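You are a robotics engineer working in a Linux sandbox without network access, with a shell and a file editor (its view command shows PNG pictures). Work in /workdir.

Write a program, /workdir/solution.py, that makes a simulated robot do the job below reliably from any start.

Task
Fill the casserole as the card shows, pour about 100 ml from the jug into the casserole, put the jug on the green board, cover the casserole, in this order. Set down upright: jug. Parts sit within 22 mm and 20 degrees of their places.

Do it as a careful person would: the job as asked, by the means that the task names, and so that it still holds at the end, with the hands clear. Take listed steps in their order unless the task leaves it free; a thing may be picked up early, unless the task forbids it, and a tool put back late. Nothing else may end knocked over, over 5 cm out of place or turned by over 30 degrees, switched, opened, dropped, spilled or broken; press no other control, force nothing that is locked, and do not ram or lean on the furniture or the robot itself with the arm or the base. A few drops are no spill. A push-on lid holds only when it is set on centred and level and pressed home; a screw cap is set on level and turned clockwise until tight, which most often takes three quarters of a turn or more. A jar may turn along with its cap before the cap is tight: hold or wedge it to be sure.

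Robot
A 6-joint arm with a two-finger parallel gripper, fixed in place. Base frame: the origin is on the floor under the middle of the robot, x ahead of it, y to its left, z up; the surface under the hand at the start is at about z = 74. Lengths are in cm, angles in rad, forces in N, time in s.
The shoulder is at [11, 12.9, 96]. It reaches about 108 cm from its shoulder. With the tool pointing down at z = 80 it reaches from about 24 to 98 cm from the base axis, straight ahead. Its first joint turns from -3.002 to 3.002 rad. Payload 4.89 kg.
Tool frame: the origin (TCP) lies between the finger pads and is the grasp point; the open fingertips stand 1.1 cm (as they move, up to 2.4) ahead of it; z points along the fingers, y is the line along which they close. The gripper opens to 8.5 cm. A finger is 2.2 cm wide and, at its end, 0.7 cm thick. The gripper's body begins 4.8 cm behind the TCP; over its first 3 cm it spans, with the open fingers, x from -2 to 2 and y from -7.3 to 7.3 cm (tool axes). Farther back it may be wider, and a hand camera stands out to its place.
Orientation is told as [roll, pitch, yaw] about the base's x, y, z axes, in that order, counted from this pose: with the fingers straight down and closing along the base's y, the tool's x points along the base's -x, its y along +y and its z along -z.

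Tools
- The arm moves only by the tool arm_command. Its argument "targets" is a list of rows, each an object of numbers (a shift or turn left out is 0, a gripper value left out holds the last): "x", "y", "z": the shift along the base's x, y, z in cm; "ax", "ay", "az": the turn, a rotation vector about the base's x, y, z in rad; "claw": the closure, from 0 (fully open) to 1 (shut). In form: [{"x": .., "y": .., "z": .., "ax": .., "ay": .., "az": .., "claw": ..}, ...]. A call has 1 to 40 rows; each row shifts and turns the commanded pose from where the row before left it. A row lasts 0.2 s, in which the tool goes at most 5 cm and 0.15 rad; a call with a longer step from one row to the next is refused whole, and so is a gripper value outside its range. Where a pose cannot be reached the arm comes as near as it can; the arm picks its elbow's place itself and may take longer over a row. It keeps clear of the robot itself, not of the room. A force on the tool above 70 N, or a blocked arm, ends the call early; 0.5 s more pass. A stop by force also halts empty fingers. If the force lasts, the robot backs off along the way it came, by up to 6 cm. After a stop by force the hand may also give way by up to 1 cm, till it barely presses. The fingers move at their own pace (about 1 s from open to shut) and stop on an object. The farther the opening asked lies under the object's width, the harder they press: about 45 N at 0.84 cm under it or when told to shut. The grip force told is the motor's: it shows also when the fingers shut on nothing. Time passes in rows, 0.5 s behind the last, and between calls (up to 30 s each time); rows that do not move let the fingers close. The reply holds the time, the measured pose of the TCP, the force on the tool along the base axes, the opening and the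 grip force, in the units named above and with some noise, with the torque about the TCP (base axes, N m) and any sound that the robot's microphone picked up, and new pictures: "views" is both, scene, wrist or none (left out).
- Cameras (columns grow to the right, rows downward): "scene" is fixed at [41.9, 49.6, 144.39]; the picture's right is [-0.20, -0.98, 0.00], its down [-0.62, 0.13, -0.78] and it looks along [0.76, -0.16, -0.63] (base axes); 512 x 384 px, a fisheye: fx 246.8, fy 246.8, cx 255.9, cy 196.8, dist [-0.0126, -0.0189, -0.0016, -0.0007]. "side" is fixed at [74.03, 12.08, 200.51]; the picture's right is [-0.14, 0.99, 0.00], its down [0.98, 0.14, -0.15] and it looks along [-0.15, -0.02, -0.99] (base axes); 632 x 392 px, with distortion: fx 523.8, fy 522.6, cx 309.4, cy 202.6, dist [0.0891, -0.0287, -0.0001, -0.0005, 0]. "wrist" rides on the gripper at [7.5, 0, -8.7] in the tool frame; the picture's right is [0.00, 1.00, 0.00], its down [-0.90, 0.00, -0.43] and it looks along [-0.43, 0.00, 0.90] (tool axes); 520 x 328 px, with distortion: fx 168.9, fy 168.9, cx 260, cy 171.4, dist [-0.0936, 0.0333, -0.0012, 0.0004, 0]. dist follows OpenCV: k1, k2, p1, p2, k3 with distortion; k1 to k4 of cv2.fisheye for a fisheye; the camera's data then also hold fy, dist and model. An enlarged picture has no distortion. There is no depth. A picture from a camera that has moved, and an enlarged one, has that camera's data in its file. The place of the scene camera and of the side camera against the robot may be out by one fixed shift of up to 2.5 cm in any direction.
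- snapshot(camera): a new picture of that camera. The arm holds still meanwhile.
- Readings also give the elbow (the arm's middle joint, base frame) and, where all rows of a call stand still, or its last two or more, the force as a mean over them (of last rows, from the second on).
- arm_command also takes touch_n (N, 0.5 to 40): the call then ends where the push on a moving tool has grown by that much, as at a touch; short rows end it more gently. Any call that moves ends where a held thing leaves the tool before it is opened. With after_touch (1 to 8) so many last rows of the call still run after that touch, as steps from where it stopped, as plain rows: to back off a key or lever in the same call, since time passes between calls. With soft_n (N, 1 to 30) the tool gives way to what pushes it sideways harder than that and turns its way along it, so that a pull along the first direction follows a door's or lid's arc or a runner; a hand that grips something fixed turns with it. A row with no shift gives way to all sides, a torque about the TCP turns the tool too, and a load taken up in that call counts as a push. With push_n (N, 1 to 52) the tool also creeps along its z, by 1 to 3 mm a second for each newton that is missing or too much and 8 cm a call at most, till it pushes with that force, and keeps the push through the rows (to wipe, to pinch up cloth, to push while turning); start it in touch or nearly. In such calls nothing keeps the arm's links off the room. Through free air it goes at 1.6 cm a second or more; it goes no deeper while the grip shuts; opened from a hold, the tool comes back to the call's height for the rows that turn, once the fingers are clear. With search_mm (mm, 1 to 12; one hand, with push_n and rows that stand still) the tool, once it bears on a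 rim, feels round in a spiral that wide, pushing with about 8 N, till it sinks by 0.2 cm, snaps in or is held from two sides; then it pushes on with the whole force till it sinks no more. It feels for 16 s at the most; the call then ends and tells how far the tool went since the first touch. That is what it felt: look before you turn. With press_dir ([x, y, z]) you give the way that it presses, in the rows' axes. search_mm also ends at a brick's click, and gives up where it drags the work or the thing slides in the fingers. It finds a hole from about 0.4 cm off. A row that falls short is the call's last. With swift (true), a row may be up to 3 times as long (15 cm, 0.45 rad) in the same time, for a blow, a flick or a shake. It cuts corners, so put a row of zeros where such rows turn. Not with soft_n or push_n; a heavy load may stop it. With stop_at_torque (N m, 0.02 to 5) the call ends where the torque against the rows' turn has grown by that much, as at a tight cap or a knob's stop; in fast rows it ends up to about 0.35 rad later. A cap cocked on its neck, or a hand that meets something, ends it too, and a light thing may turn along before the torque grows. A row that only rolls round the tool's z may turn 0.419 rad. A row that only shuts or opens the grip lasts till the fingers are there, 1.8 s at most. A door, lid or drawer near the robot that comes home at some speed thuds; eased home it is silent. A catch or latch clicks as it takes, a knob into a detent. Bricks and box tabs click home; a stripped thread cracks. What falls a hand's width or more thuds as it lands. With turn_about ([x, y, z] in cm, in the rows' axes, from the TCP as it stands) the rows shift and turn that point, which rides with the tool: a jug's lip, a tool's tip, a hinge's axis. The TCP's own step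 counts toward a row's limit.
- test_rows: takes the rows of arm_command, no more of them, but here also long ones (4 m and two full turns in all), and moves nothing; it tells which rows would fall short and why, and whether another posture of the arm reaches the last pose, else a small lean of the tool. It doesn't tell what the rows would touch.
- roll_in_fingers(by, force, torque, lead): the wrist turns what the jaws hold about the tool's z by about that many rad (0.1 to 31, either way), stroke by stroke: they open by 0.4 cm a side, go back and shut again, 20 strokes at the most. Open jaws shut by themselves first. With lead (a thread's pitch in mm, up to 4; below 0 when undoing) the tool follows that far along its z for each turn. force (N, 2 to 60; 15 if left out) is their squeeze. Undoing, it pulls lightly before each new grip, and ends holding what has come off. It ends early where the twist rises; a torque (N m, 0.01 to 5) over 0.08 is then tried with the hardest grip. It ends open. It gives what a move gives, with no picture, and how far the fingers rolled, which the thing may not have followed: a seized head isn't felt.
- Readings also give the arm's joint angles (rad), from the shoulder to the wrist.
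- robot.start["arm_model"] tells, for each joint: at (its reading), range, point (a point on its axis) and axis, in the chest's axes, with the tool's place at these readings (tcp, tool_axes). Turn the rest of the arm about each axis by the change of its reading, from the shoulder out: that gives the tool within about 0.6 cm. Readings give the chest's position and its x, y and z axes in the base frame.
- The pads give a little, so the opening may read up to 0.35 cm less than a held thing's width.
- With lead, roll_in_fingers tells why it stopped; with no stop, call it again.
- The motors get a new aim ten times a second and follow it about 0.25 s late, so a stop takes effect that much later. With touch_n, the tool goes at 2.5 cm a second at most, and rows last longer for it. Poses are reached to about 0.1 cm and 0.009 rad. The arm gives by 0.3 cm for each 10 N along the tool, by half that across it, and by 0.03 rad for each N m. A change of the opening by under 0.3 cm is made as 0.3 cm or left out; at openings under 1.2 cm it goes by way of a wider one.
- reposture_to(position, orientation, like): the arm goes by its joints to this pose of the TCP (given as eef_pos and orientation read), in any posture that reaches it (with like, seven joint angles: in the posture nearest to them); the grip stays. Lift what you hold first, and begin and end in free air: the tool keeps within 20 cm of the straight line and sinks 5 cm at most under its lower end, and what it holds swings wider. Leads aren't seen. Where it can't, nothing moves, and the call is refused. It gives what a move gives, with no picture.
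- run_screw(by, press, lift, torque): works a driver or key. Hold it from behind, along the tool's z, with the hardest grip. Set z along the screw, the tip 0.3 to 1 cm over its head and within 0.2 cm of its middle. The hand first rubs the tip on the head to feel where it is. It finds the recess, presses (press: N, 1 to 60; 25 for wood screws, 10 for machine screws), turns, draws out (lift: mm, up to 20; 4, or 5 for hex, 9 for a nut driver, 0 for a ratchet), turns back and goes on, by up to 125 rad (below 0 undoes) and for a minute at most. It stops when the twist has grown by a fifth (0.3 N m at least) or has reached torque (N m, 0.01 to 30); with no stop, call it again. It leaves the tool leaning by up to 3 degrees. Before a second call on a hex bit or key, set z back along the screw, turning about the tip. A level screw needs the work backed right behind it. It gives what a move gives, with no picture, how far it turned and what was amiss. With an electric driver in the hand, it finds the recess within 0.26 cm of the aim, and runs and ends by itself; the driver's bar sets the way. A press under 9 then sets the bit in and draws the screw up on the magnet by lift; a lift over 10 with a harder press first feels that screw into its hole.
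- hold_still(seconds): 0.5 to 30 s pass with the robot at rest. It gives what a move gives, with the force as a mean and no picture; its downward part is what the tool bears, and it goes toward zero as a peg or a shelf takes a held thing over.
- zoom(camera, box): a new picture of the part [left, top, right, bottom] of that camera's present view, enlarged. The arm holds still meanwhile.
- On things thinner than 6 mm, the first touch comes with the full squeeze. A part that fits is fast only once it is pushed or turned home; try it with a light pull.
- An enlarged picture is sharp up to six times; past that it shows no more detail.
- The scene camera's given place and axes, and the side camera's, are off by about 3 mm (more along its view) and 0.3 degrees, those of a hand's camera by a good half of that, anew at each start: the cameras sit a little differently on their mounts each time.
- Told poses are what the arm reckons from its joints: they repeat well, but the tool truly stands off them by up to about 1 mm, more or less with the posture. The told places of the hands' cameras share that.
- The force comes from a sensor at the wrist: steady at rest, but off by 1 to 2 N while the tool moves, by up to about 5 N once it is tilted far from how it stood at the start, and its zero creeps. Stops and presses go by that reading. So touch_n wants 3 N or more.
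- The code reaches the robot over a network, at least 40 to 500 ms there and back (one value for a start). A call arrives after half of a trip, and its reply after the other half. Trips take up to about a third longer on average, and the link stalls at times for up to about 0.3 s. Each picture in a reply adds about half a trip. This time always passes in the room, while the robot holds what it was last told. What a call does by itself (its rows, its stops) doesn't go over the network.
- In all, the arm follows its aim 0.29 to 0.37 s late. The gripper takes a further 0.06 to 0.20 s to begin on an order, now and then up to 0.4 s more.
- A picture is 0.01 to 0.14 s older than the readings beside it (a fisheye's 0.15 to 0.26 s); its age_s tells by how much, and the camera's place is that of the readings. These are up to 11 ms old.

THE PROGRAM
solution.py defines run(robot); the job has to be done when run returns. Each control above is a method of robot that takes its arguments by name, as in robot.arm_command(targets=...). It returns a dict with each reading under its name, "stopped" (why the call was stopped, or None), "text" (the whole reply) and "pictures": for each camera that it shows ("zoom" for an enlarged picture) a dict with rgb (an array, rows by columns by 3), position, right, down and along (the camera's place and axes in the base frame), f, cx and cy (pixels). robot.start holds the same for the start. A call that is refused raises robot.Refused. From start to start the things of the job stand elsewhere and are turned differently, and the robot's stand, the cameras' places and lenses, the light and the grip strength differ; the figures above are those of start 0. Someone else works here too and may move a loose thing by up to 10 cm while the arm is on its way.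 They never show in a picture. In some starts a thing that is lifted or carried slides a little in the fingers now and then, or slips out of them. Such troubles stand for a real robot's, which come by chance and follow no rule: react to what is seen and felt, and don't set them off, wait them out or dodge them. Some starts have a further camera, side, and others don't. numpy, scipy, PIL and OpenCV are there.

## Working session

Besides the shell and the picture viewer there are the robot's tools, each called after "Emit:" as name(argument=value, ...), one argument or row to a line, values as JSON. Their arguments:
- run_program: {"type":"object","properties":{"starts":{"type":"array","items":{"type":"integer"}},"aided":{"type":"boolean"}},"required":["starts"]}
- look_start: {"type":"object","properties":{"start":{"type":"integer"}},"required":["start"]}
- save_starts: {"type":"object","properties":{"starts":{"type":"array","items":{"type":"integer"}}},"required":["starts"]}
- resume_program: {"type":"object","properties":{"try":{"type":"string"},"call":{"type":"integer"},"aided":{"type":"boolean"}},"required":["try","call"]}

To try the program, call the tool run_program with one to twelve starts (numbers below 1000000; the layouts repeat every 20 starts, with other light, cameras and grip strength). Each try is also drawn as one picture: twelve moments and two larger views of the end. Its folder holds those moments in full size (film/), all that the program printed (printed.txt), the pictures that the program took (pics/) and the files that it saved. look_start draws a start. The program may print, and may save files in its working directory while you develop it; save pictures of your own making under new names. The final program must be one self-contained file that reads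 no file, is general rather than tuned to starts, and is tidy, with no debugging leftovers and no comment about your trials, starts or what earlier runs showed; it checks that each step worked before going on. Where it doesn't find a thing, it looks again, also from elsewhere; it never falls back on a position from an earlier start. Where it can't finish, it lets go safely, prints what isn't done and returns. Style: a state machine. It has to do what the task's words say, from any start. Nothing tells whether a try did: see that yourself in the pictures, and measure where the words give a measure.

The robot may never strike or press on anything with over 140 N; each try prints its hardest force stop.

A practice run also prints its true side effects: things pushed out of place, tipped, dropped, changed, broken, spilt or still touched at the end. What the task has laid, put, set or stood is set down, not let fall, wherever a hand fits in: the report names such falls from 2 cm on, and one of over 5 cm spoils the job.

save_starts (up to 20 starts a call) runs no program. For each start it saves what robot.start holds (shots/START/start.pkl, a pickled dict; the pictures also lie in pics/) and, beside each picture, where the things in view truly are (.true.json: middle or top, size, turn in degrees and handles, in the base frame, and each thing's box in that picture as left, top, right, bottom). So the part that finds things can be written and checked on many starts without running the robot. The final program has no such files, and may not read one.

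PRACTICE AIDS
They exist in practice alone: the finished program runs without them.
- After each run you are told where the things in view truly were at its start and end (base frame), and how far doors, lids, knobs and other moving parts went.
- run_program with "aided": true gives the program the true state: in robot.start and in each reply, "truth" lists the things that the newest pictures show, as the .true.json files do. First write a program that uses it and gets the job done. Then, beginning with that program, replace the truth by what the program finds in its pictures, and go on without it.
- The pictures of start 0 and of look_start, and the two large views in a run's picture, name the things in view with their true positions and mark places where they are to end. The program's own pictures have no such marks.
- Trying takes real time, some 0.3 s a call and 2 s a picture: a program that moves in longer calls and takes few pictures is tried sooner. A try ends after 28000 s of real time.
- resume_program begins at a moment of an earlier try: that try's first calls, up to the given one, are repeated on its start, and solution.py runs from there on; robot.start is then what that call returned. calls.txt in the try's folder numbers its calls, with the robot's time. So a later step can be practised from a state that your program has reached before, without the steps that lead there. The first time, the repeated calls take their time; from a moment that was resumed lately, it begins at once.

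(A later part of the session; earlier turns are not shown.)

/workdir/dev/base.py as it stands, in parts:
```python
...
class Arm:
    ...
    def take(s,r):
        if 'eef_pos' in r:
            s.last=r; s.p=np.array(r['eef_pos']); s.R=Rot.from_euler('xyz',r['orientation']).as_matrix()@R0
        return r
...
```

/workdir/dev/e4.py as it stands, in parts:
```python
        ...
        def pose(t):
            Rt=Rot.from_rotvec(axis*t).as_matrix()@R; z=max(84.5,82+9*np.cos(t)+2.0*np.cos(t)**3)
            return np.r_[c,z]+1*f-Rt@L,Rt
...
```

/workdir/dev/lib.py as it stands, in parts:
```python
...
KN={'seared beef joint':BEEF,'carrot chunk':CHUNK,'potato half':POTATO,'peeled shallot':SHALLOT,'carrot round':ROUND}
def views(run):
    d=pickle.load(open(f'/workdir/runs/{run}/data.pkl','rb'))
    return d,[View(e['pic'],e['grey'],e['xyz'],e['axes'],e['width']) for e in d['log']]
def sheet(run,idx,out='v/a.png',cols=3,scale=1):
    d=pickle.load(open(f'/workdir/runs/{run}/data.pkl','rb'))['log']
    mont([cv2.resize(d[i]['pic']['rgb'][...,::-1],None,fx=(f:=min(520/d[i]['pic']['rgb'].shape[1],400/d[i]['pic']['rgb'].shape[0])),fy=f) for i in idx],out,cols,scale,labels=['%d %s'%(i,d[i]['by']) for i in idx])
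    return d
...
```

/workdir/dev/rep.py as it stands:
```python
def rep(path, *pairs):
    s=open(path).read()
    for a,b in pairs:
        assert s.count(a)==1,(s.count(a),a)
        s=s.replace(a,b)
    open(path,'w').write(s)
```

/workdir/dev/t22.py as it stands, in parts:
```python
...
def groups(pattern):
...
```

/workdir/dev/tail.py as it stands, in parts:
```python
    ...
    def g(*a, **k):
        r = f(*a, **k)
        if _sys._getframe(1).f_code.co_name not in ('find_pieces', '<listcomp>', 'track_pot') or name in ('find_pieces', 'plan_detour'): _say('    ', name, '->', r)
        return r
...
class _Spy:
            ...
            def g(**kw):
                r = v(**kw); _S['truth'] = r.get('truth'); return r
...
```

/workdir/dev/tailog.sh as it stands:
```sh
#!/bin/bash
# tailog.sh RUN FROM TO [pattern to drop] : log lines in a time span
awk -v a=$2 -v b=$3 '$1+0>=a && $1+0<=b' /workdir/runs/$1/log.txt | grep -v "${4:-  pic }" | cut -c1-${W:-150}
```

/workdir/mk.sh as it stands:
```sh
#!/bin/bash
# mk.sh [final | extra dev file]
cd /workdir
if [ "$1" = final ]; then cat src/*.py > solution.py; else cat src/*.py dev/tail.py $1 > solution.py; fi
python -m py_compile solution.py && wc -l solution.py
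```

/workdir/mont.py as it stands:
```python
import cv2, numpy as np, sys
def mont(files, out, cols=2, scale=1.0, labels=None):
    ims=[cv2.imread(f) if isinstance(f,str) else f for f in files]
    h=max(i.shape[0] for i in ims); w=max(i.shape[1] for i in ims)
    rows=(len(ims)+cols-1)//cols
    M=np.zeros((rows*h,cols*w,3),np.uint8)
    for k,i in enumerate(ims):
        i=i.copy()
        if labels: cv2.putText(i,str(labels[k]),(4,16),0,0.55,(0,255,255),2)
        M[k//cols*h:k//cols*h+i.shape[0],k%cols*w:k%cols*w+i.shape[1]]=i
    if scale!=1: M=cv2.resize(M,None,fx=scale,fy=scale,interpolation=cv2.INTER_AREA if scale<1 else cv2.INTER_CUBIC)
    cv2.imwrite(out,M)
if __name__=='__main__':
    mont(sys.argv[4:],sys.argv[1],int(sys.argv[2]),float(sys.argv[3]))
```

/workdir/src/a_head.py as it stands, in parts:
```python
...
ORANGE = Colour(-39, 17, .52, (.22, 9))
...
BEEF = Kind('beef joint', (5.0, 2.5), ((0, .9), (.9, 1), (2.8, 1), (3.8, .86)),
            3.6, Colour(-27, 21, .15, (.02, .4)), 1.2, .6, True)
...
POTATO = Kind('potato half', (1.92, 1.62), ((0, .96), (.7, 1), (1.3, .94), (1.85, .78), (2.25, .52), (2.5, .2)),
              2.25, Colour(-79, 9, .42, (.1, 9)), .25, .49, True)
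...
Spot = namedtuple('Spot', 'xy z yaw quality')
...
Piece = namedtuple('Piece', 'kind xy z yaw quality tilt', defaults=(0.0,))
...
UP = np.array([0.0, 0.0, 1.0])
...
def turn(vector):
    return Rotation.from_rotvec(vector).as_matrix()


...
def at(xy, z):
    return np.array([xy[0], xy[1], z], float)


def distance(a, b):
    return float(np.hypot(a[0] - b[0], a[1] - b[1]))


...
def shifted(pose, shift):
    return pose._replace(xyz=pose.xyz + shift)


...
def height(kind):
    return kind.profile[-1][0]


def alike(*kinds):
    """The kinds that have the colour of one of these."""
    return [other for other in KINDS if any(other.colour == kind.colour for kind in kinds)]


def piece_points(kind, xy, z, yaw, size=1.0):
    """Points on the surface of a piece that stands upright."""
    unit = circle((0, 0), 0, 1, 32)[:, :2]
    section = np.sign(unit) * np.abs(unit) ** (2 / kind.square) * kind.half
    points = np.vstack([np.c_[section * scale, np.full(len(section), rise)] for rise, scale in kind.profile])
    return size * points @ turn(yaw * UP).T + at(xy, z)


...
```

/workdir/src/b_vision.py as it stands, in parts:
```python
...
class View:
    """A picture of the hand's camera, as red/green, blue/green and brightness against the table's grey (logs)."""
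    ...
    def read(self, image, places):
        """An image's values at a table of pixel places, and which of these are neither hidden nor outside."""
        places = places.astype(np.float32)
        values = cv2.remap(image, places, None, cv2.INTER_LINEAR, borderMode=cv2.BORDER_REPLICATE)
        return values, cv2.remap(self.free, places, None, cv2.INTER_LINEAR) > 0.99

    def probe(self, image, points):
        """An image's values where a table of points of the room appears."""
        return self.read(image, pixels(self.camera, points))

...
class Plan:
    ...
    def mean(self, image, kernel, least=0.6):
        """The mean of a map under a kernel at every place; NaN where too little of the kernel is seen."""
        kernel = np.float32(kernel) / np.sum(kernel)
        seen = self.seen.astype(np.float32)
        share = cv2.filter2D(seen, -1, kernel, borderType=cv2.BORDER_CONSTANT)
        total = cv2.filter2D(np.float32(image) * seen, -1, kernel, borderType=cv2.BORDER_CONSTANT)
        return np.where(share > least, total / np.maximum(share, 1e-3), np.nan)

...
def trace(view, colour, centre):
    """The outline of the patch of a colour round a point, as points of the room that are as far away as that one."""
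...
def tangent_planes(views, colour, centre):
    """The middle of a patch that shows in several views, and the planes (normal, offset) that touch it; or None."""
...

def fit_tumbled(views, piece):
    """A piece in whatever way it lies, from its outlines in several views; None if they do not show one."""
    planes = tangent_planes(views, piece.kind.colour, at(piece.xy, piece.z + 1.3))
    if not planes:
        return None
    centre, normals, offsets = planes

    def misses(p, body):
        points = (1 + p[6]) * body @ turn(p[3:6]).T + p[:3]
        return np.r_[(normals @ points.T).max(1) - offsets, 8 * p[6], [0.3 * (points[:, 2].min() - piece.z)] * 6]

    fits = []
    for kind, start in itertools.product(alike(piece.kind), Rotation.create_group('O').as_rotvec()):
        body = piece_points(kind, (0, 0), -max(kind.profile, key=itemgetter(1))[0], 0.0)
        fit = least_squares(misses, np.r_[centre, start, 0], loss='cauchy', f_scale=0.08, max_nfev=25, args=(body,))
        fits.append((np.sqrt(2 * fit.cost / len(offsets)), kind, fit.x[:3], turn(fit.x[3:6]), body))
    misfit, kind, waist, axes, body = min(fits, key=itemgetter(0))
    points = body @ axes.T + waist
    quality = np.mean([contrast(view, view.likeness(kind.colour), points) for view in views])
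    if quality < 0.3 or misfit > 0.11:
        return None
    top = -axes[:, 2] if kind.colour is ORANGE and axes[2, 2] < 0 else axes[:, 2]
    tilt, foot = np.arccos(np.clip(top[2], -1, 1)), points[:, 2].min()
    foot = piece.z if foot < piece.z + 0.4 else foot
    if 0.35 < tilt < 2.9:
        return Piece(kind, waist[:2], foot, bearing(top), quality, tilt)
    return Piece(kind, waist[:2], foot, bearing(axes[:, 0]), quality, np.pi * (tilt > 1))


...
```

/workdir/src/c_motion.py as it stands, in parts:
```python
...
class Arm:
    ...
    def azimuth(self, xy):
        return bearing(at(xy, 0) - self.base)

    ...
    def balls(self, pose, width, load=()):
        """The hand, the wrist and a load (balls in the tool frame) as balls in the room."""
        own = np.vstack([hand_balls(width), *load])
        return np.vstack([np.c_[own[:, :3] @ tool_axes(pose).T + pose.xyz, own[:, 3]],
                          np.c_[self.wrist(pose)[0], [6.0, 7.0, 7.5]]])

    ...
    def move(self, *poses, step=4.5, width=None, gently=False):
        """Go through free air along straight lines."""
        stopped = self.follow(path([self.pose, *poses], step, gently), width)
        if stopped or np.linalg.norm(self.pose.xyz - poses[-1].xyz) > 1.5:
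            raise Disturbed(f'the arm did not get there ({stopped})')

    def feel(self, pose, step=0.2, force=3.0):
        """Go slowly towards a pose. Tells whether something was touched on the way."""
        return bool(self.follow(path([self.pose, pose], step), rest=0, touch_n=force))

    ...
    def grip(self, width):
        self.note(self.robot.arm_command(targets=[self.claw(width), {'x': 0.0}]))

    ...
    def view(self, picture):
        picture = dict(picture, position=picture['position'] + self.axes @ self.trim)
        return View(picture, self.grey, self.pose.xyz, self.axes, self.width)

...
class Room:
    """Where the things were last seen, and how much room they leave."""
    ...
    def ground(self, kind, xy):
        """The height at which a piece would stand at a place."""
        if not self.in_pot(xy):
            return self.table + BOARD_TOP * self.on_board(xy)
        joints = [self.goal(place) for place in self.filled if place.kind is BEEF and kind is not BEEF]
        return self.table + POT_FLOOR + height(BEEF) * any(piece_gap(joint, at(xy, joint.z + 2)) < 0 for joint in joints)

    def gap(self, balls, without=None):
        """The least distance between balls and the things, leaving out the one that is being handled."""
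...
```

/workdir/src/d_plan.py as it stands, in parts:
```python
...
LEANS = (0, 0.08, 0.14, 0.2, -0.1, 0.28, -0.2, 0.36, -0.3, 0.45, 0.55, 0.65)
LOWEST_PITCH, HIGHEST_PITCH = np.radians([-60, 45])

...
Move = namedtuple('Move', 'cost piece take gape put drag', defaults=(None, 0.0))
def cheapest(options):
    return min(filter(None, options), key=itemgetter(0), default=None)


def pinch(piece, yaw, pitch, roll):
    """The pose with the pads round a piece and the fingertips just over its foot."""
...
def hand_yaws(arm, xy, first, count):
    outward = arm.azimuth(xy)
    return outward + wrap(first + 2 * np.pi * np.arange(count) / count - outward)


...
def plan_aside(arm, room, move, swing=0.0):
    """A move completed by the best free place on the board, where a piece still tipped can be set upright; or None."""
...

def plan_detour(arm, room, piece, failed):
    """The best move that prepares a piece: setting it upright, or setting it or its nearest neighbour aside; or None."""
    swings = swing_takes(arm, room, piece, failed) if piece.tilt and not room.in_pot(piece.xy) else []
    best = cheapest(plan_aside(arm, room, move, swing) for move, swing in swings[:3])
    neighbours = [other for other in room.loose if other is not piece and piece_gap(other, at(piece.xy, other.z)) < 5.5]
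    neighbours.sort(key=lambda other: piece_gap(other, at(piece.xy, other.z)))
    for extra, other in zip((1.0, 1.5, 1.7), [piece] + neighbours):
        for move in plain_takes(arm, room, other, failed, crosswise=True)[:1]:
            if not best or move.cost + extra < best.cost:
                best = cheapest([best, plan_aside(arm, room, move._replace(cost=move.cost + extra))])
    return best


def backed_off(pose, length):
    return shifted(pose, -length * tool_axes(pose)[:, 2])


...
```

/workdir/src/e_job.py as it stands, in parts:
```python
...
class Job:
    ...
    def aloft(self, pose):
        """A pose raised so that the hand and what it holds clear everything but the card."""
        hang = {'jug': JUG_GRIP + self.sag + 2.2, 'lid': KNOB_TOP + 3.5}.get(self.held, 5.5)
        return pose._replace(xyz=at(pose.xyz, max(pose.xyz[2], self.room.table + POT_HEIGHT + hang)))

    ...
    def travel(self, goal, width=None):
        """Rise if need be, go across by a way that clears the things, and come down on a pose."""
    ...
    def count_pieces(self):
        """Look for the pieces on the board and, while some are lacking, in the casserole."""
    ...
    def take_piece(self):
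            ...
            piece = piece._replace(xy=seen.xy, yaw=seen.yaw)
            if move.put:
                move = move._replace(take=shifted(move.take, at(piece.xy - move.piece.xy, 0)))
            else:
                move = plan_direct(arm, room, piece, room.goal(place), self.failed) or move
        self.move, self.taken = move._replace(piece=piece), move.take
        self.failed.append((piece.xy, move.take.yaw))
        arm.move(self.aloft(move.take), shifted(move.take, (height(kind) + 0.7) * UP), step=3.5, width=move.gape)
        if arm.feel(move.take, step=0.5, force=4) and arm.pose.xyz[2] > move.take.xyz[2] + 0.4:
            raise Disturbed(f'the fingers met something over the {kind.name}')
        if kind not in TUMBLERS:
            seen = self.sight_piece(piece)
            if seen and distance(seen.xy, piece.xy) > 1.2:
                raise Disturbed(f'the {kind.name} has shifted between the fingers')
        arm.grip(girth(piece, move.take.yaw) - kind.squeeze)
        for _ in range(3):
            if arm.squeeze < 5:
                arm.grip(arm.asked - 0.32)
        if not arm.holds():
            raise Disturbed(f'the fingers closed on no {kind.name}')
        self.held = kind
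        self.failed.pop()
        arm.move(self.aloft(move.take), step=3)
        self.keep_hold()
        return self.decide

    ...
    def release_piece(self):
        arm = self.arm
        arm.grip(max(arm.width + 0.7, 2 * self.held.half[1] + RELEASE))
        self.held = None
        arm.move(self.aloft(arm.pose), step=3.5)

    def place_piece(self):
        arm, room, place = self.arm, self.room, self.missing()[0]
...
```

View /workdir/v/a.png

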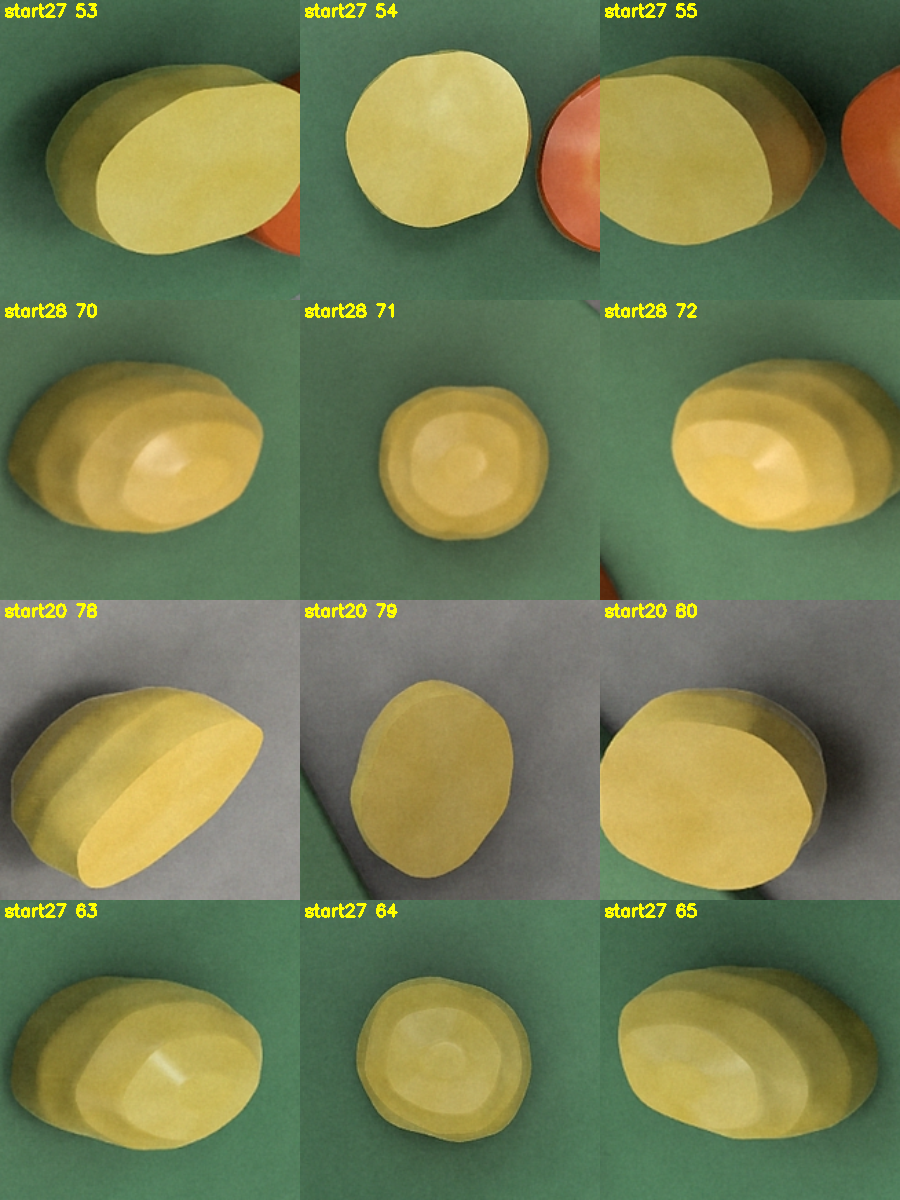

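```bash
cd /workdir && cat > dev/t23.py <<'E'
exec(open('/workdir/dev/t22.py').read().split("if __name__")[0])
def allfits(views, piece):
    planes = tangent_planes(views, piece.kind.colour, at(piece.xy, piece.z + 1.3))
    if not planes: return None
    centre, normals, offsets = planes
    def misses(p, body):
        points = (1 + p[6]) * body @ turn(p[3:6]).T + p[:3]
        return np.r_[(normals @ points.T).max(1) - offsets, 8 * p[6], [0.3 * (points[:, 2].min() - piece.z)] * 6]
    fits=[]
    for kind, start in itertools.product(alike(piece.kind), Rotation.create_group('O').as_rotvec()):
        body = piece_points(kind, (0, 0), -max(kind.profile, key=itemgetter(1))[0], 0.0)
        fit = least_squares(misses, np.r_[centre, start, 0], loss='cauchy', f_scale=0.08, max_nfev=25, args=(body,))
        R=turn(fit.x[3:6]); fits.append((np.sqrt(2 * fit.cost / len(offsets)), np.degrees(np.arccos(R[2,2])), (body@R.T+fit.x[:3])[:,2].min()-piece.z, fit.x[6]))
    return fits,centre
def one(g):
    t=g['t']; V=[View(e['pic'],e['grey'],e['xyz'],e['axes'],e['width']) for e in g['es']]
    z=float(re.search(r'z(\d+\.\d+)',g['res']).group(1)) if g['res']!='None' else 74
    if z>75.1: z=74.89
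    r=allfits(V,Piece(POTATO,np.array(t['centre'][:2]),z,0,1))
    if not r: return 'none'
    fits,c=r; s='%s %3d true %3d |'%(g['run'][1:],g['idx'][0],t['tilt'])
    for lo,hi in ((0,35),(35,145),(145,181)):
        f=min([f for f in fits if lo<=f[1]<hi],default=(9,0,0,0)); s+=' %.3f T%3.0f foot%5.2f |'%f[:3]
    o=trace(V[1],POTATO.colour,c); m=o.mean(0)
    sh=[np.median(V[1].probe(V[1].colour[...,2],(m+(o-m)*k)[None])[0]) for k in (0.4,0.85)]
    return s+' shade %.3f zc %.2f'%(sh[0]-sh[1],c[2]-z)
if __name__=='__main__':
    G=[g for g in groups('0[12]*') if g['t'] and g['t']['name']=='potato half' and not (g['run']=='019_start28' and g['idx'][0]>85)]
    with Pool(4) as p:
        for s in p.map(one,G): print(s)
E
nproc; time python dev/t23.py
```

```text
2
16_start13  34 true   0 | 0.042 T  2 foot-0.08 | 0.066 T 45 foot-1.09 | 0.056 T173 foot-1.12 | shade 0.180 zc 0.74
18_start3  39 true   0 | 0.032 T  2 foot 0.00 | 0.067 T 59 foot-1.11 | 0.055 T177 foot-1.05 | shade 0.137 zc 0.81
19_start20  45 true   0 | 0.030 T  1 foot 0.01 | 0.059 T 41 foot-0.90 | 0.051 T168 foot-1.16 | shade 0.220 zc 0.81
19_start20  50 true  23 | 0.029 T 22 foot 0.03 | 0.058 T 52 foot-0.32 | 0.061 T146 foot-0.30 | shade 0.121 zc 1.45
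19_start20  61 true   0 | 0.038 T 21 foot-0.49 | 0.066 T 95 foot-0.82 | 0.061 T176 foot-0.96 | shade 0.175 zc 0.91
19_start20  66 true   0 | 0.036 T  2 foot-0.02 | 0.067 T133 foot-0.94 | 0.054 T174 foot-1.11 | shade 0.147 zc 0.79
19_start20  73 true   0 | 0.038 T  1 foot 0.00 | 0.068 T 59 foot-1.01 | 0.055 T169 foot-1.10 | shade 0.142 zc 0.82
19_start20  78 true 157 | 0.063 T 33 foot 0.15 | 0.077 T129 foot 0.08 | 0.034 T157 foot 0.02 | shade -0.010 zc 1.63
19_start20  82 true   0 | 0.030 T  5 foot-0.07 | 0.066 T 58 foot-0.98 | 0.048 T165 foot-1.10 | shade 0.153 zc 0.83
19_start20  88 true  19 | 0.036 T 18 foot 0.02 | 0.062 T 69 foot-0.50 | 0.061 T146 foot-0.45 | shade 0.154 zc 1.70
19_start20 102 true  19 | 0.036 T 18 foot 0.02 | 0.061 T 68 foot-0.51 | 0.062 T146 foot-0.46 | shade 0.152 zc 1.73
19_start20 110 true  19 | 0.034 T 18 foot 0.04 | 0.061 T 67 foot-0.47 | 0.061 T146 foot-0.42 | shade 0.159 zc 1.69
19_start20 115 true   0 | 0.045 T 23 foot-0.56 | 0.067 T101 foot-0.70 | 0.068 T170 foot-1.11 | shade 0.148 zc 0.93
19_start20 119 true   0 | 0.029 T  2 foot-0.03 | 0.059 T137 foot-1.01 | 0.050 T177 foot-1.12 | shade 0.146 zc 0.78
19_start22  12 true   0 | 0.053 T  2 foot-0.10 | 0.068 T128 foot-0.99 | 0.064 T174 foot-1.16 | shade 0.213 zc 0.74
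19_start22  70 true 103 | 0.085 T 18 foot 0.13 | 0.056 T101 foot-0.11 | 0.084 T169 foot-0.25 | shade 0.180 zc 1.37
19_start22  75 true   0 | 0.059 T  2 foot-0.09 | 0.068 T134 foot-1.09 | 0.065 T175 foot-1.18 | shade 0.161 zc 0.72
19_start22  78 true 103 | 0.082 T 21 foot 0.08 | 0.058 T102 foot-0.10 | 0.087 T156 foot-0.34 | shade 0.166 zc 1.32
19_start22  88 true   0 | 0.051 T  6 foot-0.17 | 0.072 T 52 foot-1.17 | 0.064 T168 foot-1.10 | shade 0.122 zc 0.77
19_start22  93 true   0 | 0.070 T  7 foot-0.21 | 0.073 T 40 foot-0.93 | 0.078 T169 foot-1.10 | shade 0.211 zc 0.78
19_start22 100 true 103 | 0.080 T 16 foot 0.19 | 0.055 T104 foot-0.15 | 0.082 T158 foot-0.49 | shade 0.168 zc 1.35
19_start22 104 true   0 | 0.055 T  6 foot-0.19 | 0.077 T 78 foot-1.25 | 0.066 T178 foot-1.11 | shade 0.157 zc 0.74
19_start25  45 true   0 | 0.088 T  6 foot-0.14 | 0.095 T 48 foot-0.92 | 0.094 T169 foot-1.16 | shade 0.129 zc 1.50
19_start25  50 true   0 | 0.034 T  5 foot-0.13 | 0.061 T 69 foot-1.02 | 0.049 T168 foot-1.18 | shade 0.142 zc 0.77
19_start25  53 true   0 | 0.030 T  4 foot-0.12 | 0.066 T 56 foot-1.15 | 0.053 T166 foot-1.14 | shade 0.174 zc 0.76
19_start25  58 true   0 | 0.142 T 16 foot-0.18 | 0.132 T 82 foot-0.71 | 0.143 T146 foot-1.05 | shade -0.053 zc 0.75
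19_start25  69 true   0 | 0.136 T 10 foot-0.19 | 0.130 T103 foot-0.89 | 9.000 T  0 foot 0.00 | shade -0.010 zc 0.91
19_start25  84 true   0 | 0.138 T 13 foot-0.28 | 0.137 T128 foot-1.30 | 9.000 T  0 foot 0.00 | shade -0.018 zc 0.91
19_start27  53 true 180 | 0.048 T 19 foot 0.51 | 0.053 T 55 foot 0.06 | 0.054 T178 foot-0.04 | shade 0.020 zc 1.74
19_start27  58 true 103 | 0.077 T 21 foot 0.28 | 0.047 T104 foot-0.09 | 0.077 T173 foot-0.31 | shade 0.183 zc 1.42
19_start27  63 true   0 | 0.061 T 10 foot-0.13 | 0.068 T 42 foot-0.72 | 0.066 T150 foot-0.96 | shade 0.155 zc 0.88
19_start27  66 true 126 | 0.080 T 31 foot-0.02 | 0.043 T128 foot-0.06 | 0.077 T146 foot-0.26 | shade 0.033 zc 1.37
19_start27  76 true 126 | 0.080 T 28 foot 0.19 | 0.045 T125 foot 0.01 | 0.080 T146 foot-0.20 | shade 0.042 zc 1.48
19_start27  80 true   0 | 0.058 T  9 foot-0.16 | 0.071 T 65 foot-0.99 | 0.064 T150 foot-0.99 | shade 0.149 zc 0.89
19_start28  59 true   0 | 0.056 T  6 foot-0.12 | 0.076 T 57 foot-1.11 | 0.069 T174 foot-1.08 | shade 0.193 zc 0.88
19_start28  70 true   0 | 0.038 T 24 foot-0.64 | 0.059 T132 foot-0.93 | 0.064 T178 foot-1.09 | shade 0.169 zc 0.87
19_start28  77 true   0 | 0.039 T 23 foot-0.61 | 0.058 T132 foot-0.93 | 0.063 T178 foot-1.10 | shade 0.161 zc 0.86
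19_start28  81 true   0 | 0.039 T 24 foot-0.64 | 0.058 T130 foot-0.95 | 0.064 T177 foot-1.11 | shade 0.162 zc 0.85
19_start28  85 true   0 | 0.038 T 24 foot-0.63 | 0.058 T131 foot-0.93 | 0.063 T174 foot-1.11 | shade 0.187 zc 0.86
real	0m27.019s
user	0m38.244s
sys	0m2.138s
```

```bash
cd /workdir && cat > /tmp/v.py <<'E'
exec(open('/workdir/dev/lib.py').read())
sheet('019_start27',[11,12,13,15,17,94],cols=3)
E
python /tmp/v.py; W=170 dev/tailog.sh 019_start27 58 96 "decide" | cut -c1-170
```

```text
  60.0   # [ 61.26 -28.76 106.92] y-28 p-3 r-0 w8.53/8.53 0.1N [ 0.   0.5 -0.7] 
  60.0    pic 11 survey_board
  60.0      find_board -> [ 63.87 -30.2 ] z74.89 y112 q0.95
  60.0      find_pieces -> [carrot round[ 52.57 -28.8 ] z74.89 y0 q0.98, carrot round[ 70.47 -21.6 ] z74.89 y0 q0.97, potato half[ 55.12 -35.05] z74.89 y113 q0.96, potato
  60.0 STATE choose_piece
  60.0 STATE take_piece
  68.3   # [ 78.04 -14.96  88.11] y19 p-0 r0 w6.83/6.80 0.1N [-0.7  0.4  0. ] 
  68.3    pic 12 sight_piece
  68.3      find_pieces -> [beef joint[ 77.77 -15.43] z74.09 y18 q0.64]
  70.4   # [ 77.79 -15.42  81.85] y18 p-0 r0 w6.83/6.80 0.0N [-0.6  0.5 -0.1] 
  72.9   # [ 77.81 -15.39  77.36] y18 p-0 r-0 w6.83/6.80 0.1N [-0.8 -0.1  0. ] 
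  72.9    pic 13 sight_piece
  72.9      find_pieces -> [beef joint[ 77.28 -15.19] z74.09 y20 q0.67]
  75.2   # [ 77.81 -15.39  77.36] y18 p-0 r-0 w4.45/4.40 0.1N [-0.6 -0.2 -0.1] 
  76.4   # [ 77.81 -15.39  77.36] y18 p-0 r-0 w4.05/4.08 0.0N [-0.6 -0.1 -0.1] 
  77.6   # [ 77.81 -15.38  77.36] y18 p-0 r-0 w3.77/3.76 1.2N [-0.6  0.1  0. ] 
  79.0   # [ 77.81 -15.38  77.37] y18 p-0 r-0 w3.67/3.44 7.4N [-0.5 -0.2  0.3] 
  80.7   # [ 77.67 -15.42  88.13] y18 p-0 r-0 w3.67/3.44 6.7N [-0.6  0.2 -1.9] 
  80.7 STATE place_piece
  84.0   # [73.02 15.19 88.08] y92 p0 r0 w3.67/3.44 6.8N [ 0.  -0.3 -2.1] 
  84.0    pic 14 casserole_in_place
  84.0      track_pot -> [69.76 15.09] z74.09 y-88 q0.97
  85.6   # [73.01 15.23 82.36] y92 p-0 r-0 w3.67/3.44 6.8N [ 0.3  0.  -1.7] 
  89.9   # [72.96 15.23 77.94] y92 p0 r0 w3.67/3.44 7.2N [-0.8  0.4 -1.6] stopped in row 19: the force on the tool changed by as much as was asked; the commanded pose now
  91.5   # [72.96 15.23 77.96] y92 p0 r0 w5.64/5.60 0.0N [-0.6  0.3  0.2] 
  93.1   # [72.99 15.2  88.06] y92 p0 r0 w5.64/5.60 0.2N [ 0.   0.4 -1.2] 
  93.1 STATE check_piece
  93.1    pic 15 check_piece
  93.1      find_pieces -> [beef joint[73.32 15.16] z74.62 y90 q0.68]
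  93.1 STATE choose_piece
  93.1 STATE take_piece
```

View /workdir/v/a.png

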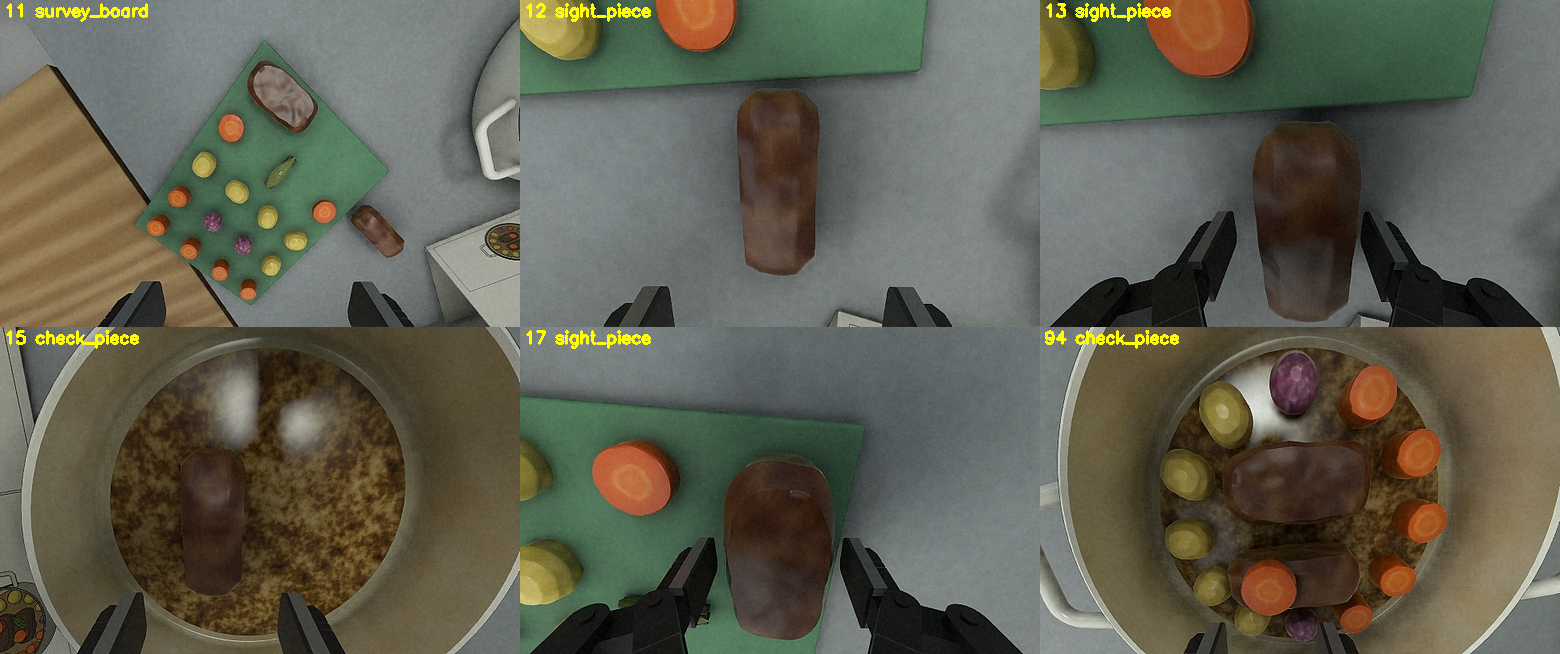

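```bash
cd /workdir && cat > /tmp/p2.py <<'E'
exec(open('/workdir/dev/rep.py').read())
rep('/workdir/src/b_vision.py',
("""def fit_tumbled(views, piece):
    \"\"\"A piece in whatever way it lies, from its outlines in several views; None if they do not show one.\"\"\"
""","""def domed(view, colour, centre):
    \"\"\"Whether a patch darkens towards its outline, as a dome does and a cut face does not.\"\"\"
    outline = trace(view, colour, centre)
    rings = outline.mean(0) + (outline - outline.mean(0)) * np.array([0.4, 0.85])[:, None, None]
    inner, outer = np.median(view.probe(view.colour[..., 2], rings)[0], 1)
    return inner - outer > 0.08


def fit_tumbled(views, piece):
    \"\"\"A piece in whatever way it lies, from three views, the second from above; None if they do not show one.\"\"\"
"""),
("[0.3 * (points[:, 2].min() - piece.z)] * 6]","[0.25 * (points[:, 2].min() - piece.z)] * 16]"),
("""    misfit, kind, waist, axes, body = min(fits, key=itemgetter(0))
""","""    if piece.kind is POTATO:
        dome = domed(views[1], POTATO.colour, centre)
        fits = [(misfit + 0.02 * (dome != (axes[2, 2] > -0.42)), kind, waist, axes, body)
                for misfit, kind, waist, axes, body in fits]
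    misfit, kind, waist, axes, body = min(fits, key=itemgetter(0))
"""),
("if quality < 0.3 or misfit > 0.11:","if quality < 0.3 or misfit > 0.12:"),
("if 0.35 < tilt < 2.9:","if 0.6 < tilt < 2.9:"))
rep('/workdir/src/e_job.py',
("arm.pose.xyz[2] > move.take.xyz[2] + 0.4:","arm.pose.xyz[2] > move.take.xyz[2] + 0.9:"),
("""        for _ in range(3):
            if arm.squeeze < 5:
                arm.grip(arm.asked - 0.32)
""","""        while arm.squeeze < 5 and arm.asked > kind.half[1]:
            arm.grip(arm.asked - 0.32)
"""),
("""        self.failed.pop()
""","""        self.failed.pop()
        if kind is BEEF and arm.width < height(BEEF) + 0.4:
            self.move = plan_topple(arm, room, self.move) or self.move
"""),
("""        self.held = None
        arm.move(self.aloft(arm.pose), step=3.5)
""","""        self.held = None
        way_out = backed_off(arm.pose, 4) if abs(arm.pose.roll) > TOPPLE - 0.05 else arm.pose
        arm.move(way_out, self.aloft(way_out), step=3.5)
"""))
rep('/workdir/src/d_plan.py',
("LOWEST_PITCH, HIGHEST_PITCH = np.radians([-60, 45])","LOWEST_PITCH, HIGHEST_PITCH, TOPPLE = np.radians([-60, 45, 46])"),
("""def plan_detour(""","""def plan_topple(arm, room, move):
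    \"\"\"A move that sets a joint, which was taken on its side, down so aslant that it falls flat; or None.\"\"\"
    return cheapest(plan_aside(arm, room, move._replace(take=move.take._replace(pitch=0.0, roll=roll)))
                    for roll in (TOPPLE, -TOPPLE))


def plan_detour("""))
E
python /tmp/p2.py && cat > dev/t24.py <<'E'
exec(open('/workdir/dev/t22.py').read().split("if __name__")[0])
def one(g):
    t=g['t']; V=[View(e['pic'],e['grey'],e['xyz'],e['axes'],e['width']) for e in g['es']]
    r=Room(); r.table=g['table']; r.pot=Spot(*g['room']['pot']); r.board=Spot(*g['room']['board'])
    k=KN[t['name']]; xy=np.array(t['centre'][:2])+[0.3,-0.2]
    s=fit_tumbled(V,Piece(k,xy,r.ground(k,xy),0,1))
    tt=t['tilt']
    if k.colour is ORANGE: tt=min(tt,180-tt)
    if tt<34: tt=0
    ok=s and s.kind is k and abs(np.degrees(s.tilt)-tt)<10 and distance(s.xy,t['centre'])<0.7
    if not ok: return '%s %d %s true %s got %s'%(g['run'],g['idx'][0],t['name'],t['tilt'],s and (s.kind.name,np.degrees(s.tilt),s.z))
if __name__=='__main__':
    G=[g for g in groups(sys.argv[1]) if g['t']]
    with Pool(2) as p: R=p.map(one,G)
    print(len(G)); [print(r) for r in R if r]
E
python dev/t24.py '01[6-9]*'
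```

```text
84
019_start25 58 potato half true 0 got None
019_start25 69 potato half true 0 got None
019_start25 84 potato half true 0 got None
```

```bash
cd /workdir && cat > dev/x_beef.py <<'E'
def DEV(job):
    arm, room = job.arm, job.room
    def go():
        st = job.find_casserole
        while st != job.decide: st = st()
        job.count_pieces()
        b = min((p for p in room.loose if p.kind is BEEF), key=lambda p: distance(p.xy, arm.base))
        yaw = min(hand_yaws(arm, b.xy, b.yaw, 2), key=lambda y: abs(y - arm.azimuth(b.xy)))
        s = max((1, -1), key=lambda s: min(room.gap(arm.balls(pinch(b, yaw, 0, s * r), 6), b) for r in (-0.4, 0.75)))
        take, put = pinch(b, yaw, 0, 0), pinch(b._replace(xy=b.xy * 0.6 + room.pot.xy * 0.4 - [8, 0]), yaw, 0, s * 1.0)
        job.travel(job.aloft(take), 7); arm.move(take, step=2); arm.grip(4.3); arm.move(job.aloft(take)); job.travel(job.aloft(put))
        arm.move(shifted(put, 3 * UP)); arm.feel(shifted(put, -2 * UP)); arm.grip(6.5); arm.move(backed_off(arm.pose, 6), step=2); arm.move(job.aloft(arm.pose))
        job.counted = False; job.move = Move(0, b, take, 7)
        m = job.missing
        job.missing = lambda: [p for p in m() if p.kind is BEEF]
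        job.inspect_filling = lambda: None
        return job.decide
    return go
E
./mk.sh dev/x_beef.py
```

```text
1889 solution.py
```

Emit:
run_program(
  starts=[21,23,37],
  aided=true,
)

```text
start 21: the program ran to its end; ended at 112 s after 59 calls; force stops 0; side effects: none; picture: runs/020_start21/film.png
truly, at the start (base frame, cm): casserole middle [62.4, 13.7, 78.3], turned -81.0 degrees; seared beef joint middle [41.8, -12.8, 76.7], turned -8.0 degrees; seared beef joint middle [54.5, -15.4, 76.7], turned -14.0 degrees; carrot chunk middle [33.4, -38.3, 76.2], turned 45.0 degrees; carrot chunk middle [39.7, -39.6, 76.2], turned -8.0 degrees; carrot chunk middle [45.9, -40.9, 76.2], turned 132.0 degrees; carrot chunk middle [52.2, -42.2, 76.2], turned 41.0 degrees; carrot chunk middle [34.6, -32.1, 76.2], turned 34.0 degrees; potato half middle [35.9, -26.0, 76.0], turned 80.0 degrees; potato half middle [42.2, -27.2, 76.0], turned 170.0 degrees; potato half middle [48.5, -28.5, 76.0], turned 104.0 degrees; potato half middle [54.7, -29.8, 76.0], turned 24.0 degrees; potato half middle [53.5, -36.0, 76.0], turned 95.0 degrees; peeled shallot middle [40.9, -33.4, 76.4], turned -5.0 degrees; peeled shallot middle [47.2, -34.7, 76.4], turned 76.0 degrees; carrot round middle [37.3, -19.4, 75.4], turned 102.0 degrees
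truly, at the end (base frame, cm): casserole middle [62.4, 13.7, 78.3], turned -81.0 degrees; seared beef joint middle [59.1, 12.9, 76.4], turned -82.0 degrees; seared beef joint middle [65.6, 14.3, 76.4], turned -80.0 degrees; carrot chunk middle [33.4, -38.3, 76.2], turned 45.0 degrees; carrot chunk middle [39.7, -39.6, 76.2], turned -8.0 degrees; carrot chunk middle [45.9, -40.9, 76.2], turned 132.0 degrees; carrot chunk middle [52.2, -42.2, 76.2], turned 41.0 degrees; carrot chunk middle [34.6, -32.1, 76.2], turned 34.0 degrees; potato half middle [35.9, -26.0, 76.0], turned 80.0 degrees; potato half middle [42.2, -27.2, 76.0], turned 170.0 degrees; potato half middle [48.5, -28.5, 76.0], turned 104.0 degrees; potato half middle [54.7, -29.8, 76.0], turned 24.0 degrees; potato half middle [53.5, -36.0, 76.0], turned 95.0 degrees; peeled shallot middle [40.9, -33.4, 76.4], turned -5.0 degrees; peeled shallot middle [47.2, -34.7, 76.4], turned 76.0 degrees; carrot round middle [37.3, -19.4, 75.4], turned 102.0 degrees

start 23: the program ran to its end; ended at 630 s after 319 calls; force stops 0; side effects: none; picture: runs/020_start23/film.png
truly, at the start (base frame, cm): casserole middle [68.6, 18.2, 78.3], turned -92.0 degrees; seared beef joint middle [40.9, -22.4, 76.7], turned 82.0 degrees; seared beef joint middle [43.3, -9.6, 76.7], turned 77.0 degrees; carrot chunk middle [66.6, -30.4, 76.2], turned 136.0 degrees; carrot chunk middle [67.8, -24.1, 76.2], turned 83.0 degrees; carrot chunk middle [68.9, -17.8, 76.2], turned -137.0 degrees; carrot chunk middle [70.1, -11.5, 76.2], turned 132.0 degrees; carrot chunk middle [60.4, -29.2, 76.2], turned 125.0 degrees; potato half middle [54.2, -28.0, 76.0], turned 171.0 degrees; potato half middle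 [55.4, -21.7, 76.0], turned -99.0 degrees; potato half middle [56.6, -15.4, 76.0], turned -165.0 degrees; potato half middle [57.7, -9.2, 76.0], turned 115.0 degrees; potato half middle [63.9, -10.3, 76.0], turned -174.0 degrees; peeled shallot middle [61.6, -22.9, 76.4], turned 86.0 degrees; peeled shallot middle [62.8, -16.6, 76.4], turned 167.0 degrees; carrot round middle [47.6, -26.8, 75.4], turned -167.0 degrees
truly, at the end (base frame, cm): casserole middle [68.6, 18.2, 78.3], turned -92.0 degrees; seared beef joint middle [71.9, 18.1, 76.4], turned 88.0 degrees; seared beef joint middle [65.2, 18.0, 76.4], turned 88.0 degrees; carrot chunk middle [76.4, 22.4, 75.9], turned -169.0 degrees; carrot chunk middle [73.3, 25.7, 75.9], turned 162.0 degrees; carrot chunk middle [64.3, 26.2, 75.9], turned 176.0 degrees; carrot chunk middle [68.9, 27.0, 75.9], turned -129.0 degrees; carrot chunk middle [60.9, 23.0, 75.9], turned 121.0 degrees; potato half middle [72.9, 10.4, 75.8], turned 117.0 degrees; potato half middle [60.7, 14.0, 75.8], turned 30.0 degrees; potato half middle [68.4, 9.1, 75.8], turned -93.0 degrees; potato half middle [63.9, 10.5, 75.8], turned -125.0 degrees; potato half middle [76.1, 13.5, 75.8], turned 147.0 degrees; peeled shallot middle [77.4, 17.9, 76.2], turned 106.0 degrees; peeled shallot middle [59.7, 18.5, 76.2], turned -179.0 degrees; carrot round middle [71.6, 15.9, 78.9], turned -141.0 degrees
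49 again: the arm did not get there (None)
Done: filled, 101 ml poured, the jug on the board, the lid on.

start 37: the program ran to its end; ended at 123 s after 60 calls; force stops 0; side effects: none; picture: runs/020_start37/film.png
truly, at the start (base frame, cm): casserole middle [70.1, -42.1, 78.3], turned -138.0 degrees; seared beef joint middle [28.9, -50.5, 76.7], turned -12.0 degrees; seared beef joint middle [41.5, -53.8, 76.7], turned -17.0 degrees; carrot chunk middle [19.1, -75.5, 76.2], turned 42.0 degrees; carrot chunk middle [25.2, -77.1, 76.2], turned -11.0 degrees; carrot chunk middle [31.4, -78.8, 76.2], turned 128.0 degrees; carrot chunk middle [37.6, -80.4, 76.2], turned 38.0 degrees; carrot chunk middle [20.7, -69.4, 76.2], turned 31.0 degrees; potato half middle [22.3, -63.3, 76.0], turned 76.0 degrees; potato half middle [28.5, -65.0, 76.0], turned 167.0 degrees; potato half middle [34.7, -66.6, 76.0], turned 101.0 degrees; potato half middle [40.9, -68.3, 76.0], turned 21.0 degrees; potato half middle [39.2, -74.3, 76.0], turned 92.0 degrees; peeled shallot middle [26.9, -71.1, 76.4], turned -8.0 degrees; peeled shallot middle [33.0, -72.7, 76.4], turned 72.0 degrees; carrot round middle [24.0, -56.8, 75.4], turned 98.0 degrees
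truly, at the end (base frame, cm): casserole middle [70.1, -42.1, 78.3], turned -138.0 degrees; seared beef joint middle [67.7, -39.7, 76.4], turned 41.0 degrees; seared beef joint middle [72.3, -44.9, 76.4], turned 41.0 degrees; carrot chunk middle [19.1, -75.5, 76.2], turned 42.0 degrees; carrot chunk middle [25.2, -77.1, 76.2], turned -11.0 degrees; carrot chunk middle [31.4, -78.8, 76.2], turned 128.0 degrees; carrot chunk middle [37.6, -80.4, 76.2], turned 38.0 degrees; carrot chunk middle [20.7, -69.4, 76.2], turned 31.0 degrees; potato half middle [22.3, -63.3, 76.0], turned 76.0 degrees; potato half middle [28.5, -65.0, 76.0], turned 167.0 degrees; potato half middle [34.7, -66.6, 76.0], turned 101.0 degrees; potato half middle [40.9, -68.3, 76.0], turned 21.0 degrees; potato half middle [39.2, -74.3, 76.0], turned 92.0 degrees; peeled shallot middle [26.9, -71.1, 76.4], turned -8.0 degrees; peeled shallot middle [33.0, -72.7, 76.4], turned 72.0 degrees; carrot round middle [24.0, -56.8, 75.4], turned 98.0 degrees
```

```bash
cd /workdir && python dev/an.py 020 | cut -c1-170; W=140 dev/tailog.sh 020_start37 68 100 "  pic \|decide"
```

```text
== 020_start21 end t  112.0 
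   worst piece: off 59.1 cm, turn 79, tilt 0
== 020_start23 end t  629.2 
     49.4 ! the arm did not get there (None) | go  [43.88 -3.25 88.08] y-104 p-0 r32 w4.75/4.30 12.1N [ 1.3  0.7 -4
   worst piece: off 0.3 cm, turn 3, tilt 0
== 020_start37 end t  122.9 
   tilted: pic 9 t67 seared beef joint [37.3, -48.1, 76.8] tilt 37 yaw -11.0
   worst piece: off 64.7 cm, turn 64, tilt 0
  75.5   # [ 41.56 -54.    88.02] y-15 p-0 r0 w5.93/5.90 0.1N [0.  0.7 0.5] 
  75.5      find_pieces -> [beef joint[ 41.61 -54.19] z74.83 y166 q0.84]
  77.6   # [ 41.59 -54.18  82.6 ] y-14 p0 r0 w5.93/5.90 0.1N [-0.6  0.8  0.7] 
  80.4   # [ 41.61 -54.21  78.09] y-13 p-0 r-0 w5.93/5.90 0.0N [ 0.  -0.3  0.1] 
  80.4      find_pieces -> [beef joint[ 41.8  -54.32] z74.83 y169 q0.79]
  82.9   # [ 41.61 -54.22  78.12] y-13 p-0 r-0 w4.79/4.40 10.1N [-0.4 -0.1  0.2] 
  84.7   # [ 41.6  -54.18  88.03] y-14 p-0 r0 w4.79/4.40 9.9N [-0.8  1.7 -2.8] 
  84.7 STATE place_piece
  87.5   # [ 72.42 -44.54  88.04] y41 p0 r-0 w4.79/4.40 9.9N [-0.2  0.2 -1.6] 
  87.5      track_pot -> [ 70.17 -42.18] z74.03 y-138 q1.00
  89.2   # [ 72.33 -44.63  82.29] y42 p-0 r0 w4.79/4.40 10.2N [-0.4 -0.3 -0.7] 
  93.1   # [ 72.36 -44.56  78.48] y42 p-0 r0 w4.79/4.40 9.8N [ 0.   0.4 -1.7] stopped in row 16: the force on the tool changed by as much as
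  94.3   # [ 72.37 -44.58  78.47] y41 p-0 r0 w4.79/4.40 10.2N [0.  0.1 0.4] stopped in row 3: the force on the tool changed by as much as wa
  95.7   # [ 72.37 -44.58  78.47] y41 p-0 r0 w5.55/5.60 0.1N [-0.2  0.2  0.4] 
  97.5   # [ 72.37 -44.58  88.07] y41 p-0 r0 w5.55/5.60 0.1N [-0.3  0.9 -0.3] 
  97.5 STATE check_piece
  97.5      find_pieces -> [beef joint[ 72.29 -44.83] z74.56 y41 q0.76]
  97.5 STATE choose_piece
  97.5 STATE take_piece
```

```bash
cd /workdir && cat > dev/x_beef.py <<'E'
def DEV(job):
    arm, room = job.arm, job.room
    def mv(take, put):
        job.travel(job.aloft(backed_off(take, 6)), 8.4); arm.move(backed_off(take, 6), take, step=2); arm.grip(4.3); arm.move(job.aloft(take)); job.travel(job.aloft(put))
        arm.move(shifted(put, 3 * UP)); arm.feel(shifted(put, -2 * UP)); arm.grip(7.5); arm.move(backed_off(arm.pose, 6), step=2); arm.move(job.aloft(arm.pose))
    def go():
        st = job.find_casserole
        while st != job.decide: st = st()
        job.count_pieces()
        b = min((p for p in room.loose if p.kind is BEEF), key=lambda p: distance(p.xy, arm.base))
        yaw = min(hand_yaws(arm, b.xy, b.yaw, 2), key=lambda y: abs(y - arm.azimuth(b.xy)))
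        c = b._replace(xy=np.array([58., -12.]), z=room.table); az = arm.azimuth(c.xy)
        mv(pinch(b, yaw, 0, 0), pinch(c, az, 0, 0))
        mv(pinch(c, az, 0, -0.5), pinch(c, az, 0, 0.8))
        job.counted = False; job.move = Move(0, b, None, 7)
        m = job.missing
        job.missing = lambda: [p for p in m() if p.kind is BEEF]
        job.inspect_filling = lambda: None
        return job.decide
    def safe():
        try: return go()
        except Disturbed as e: print(e)
    return safe
E
./mk.sh dev/x_beef.py
```

```text
1894 solution.py
```

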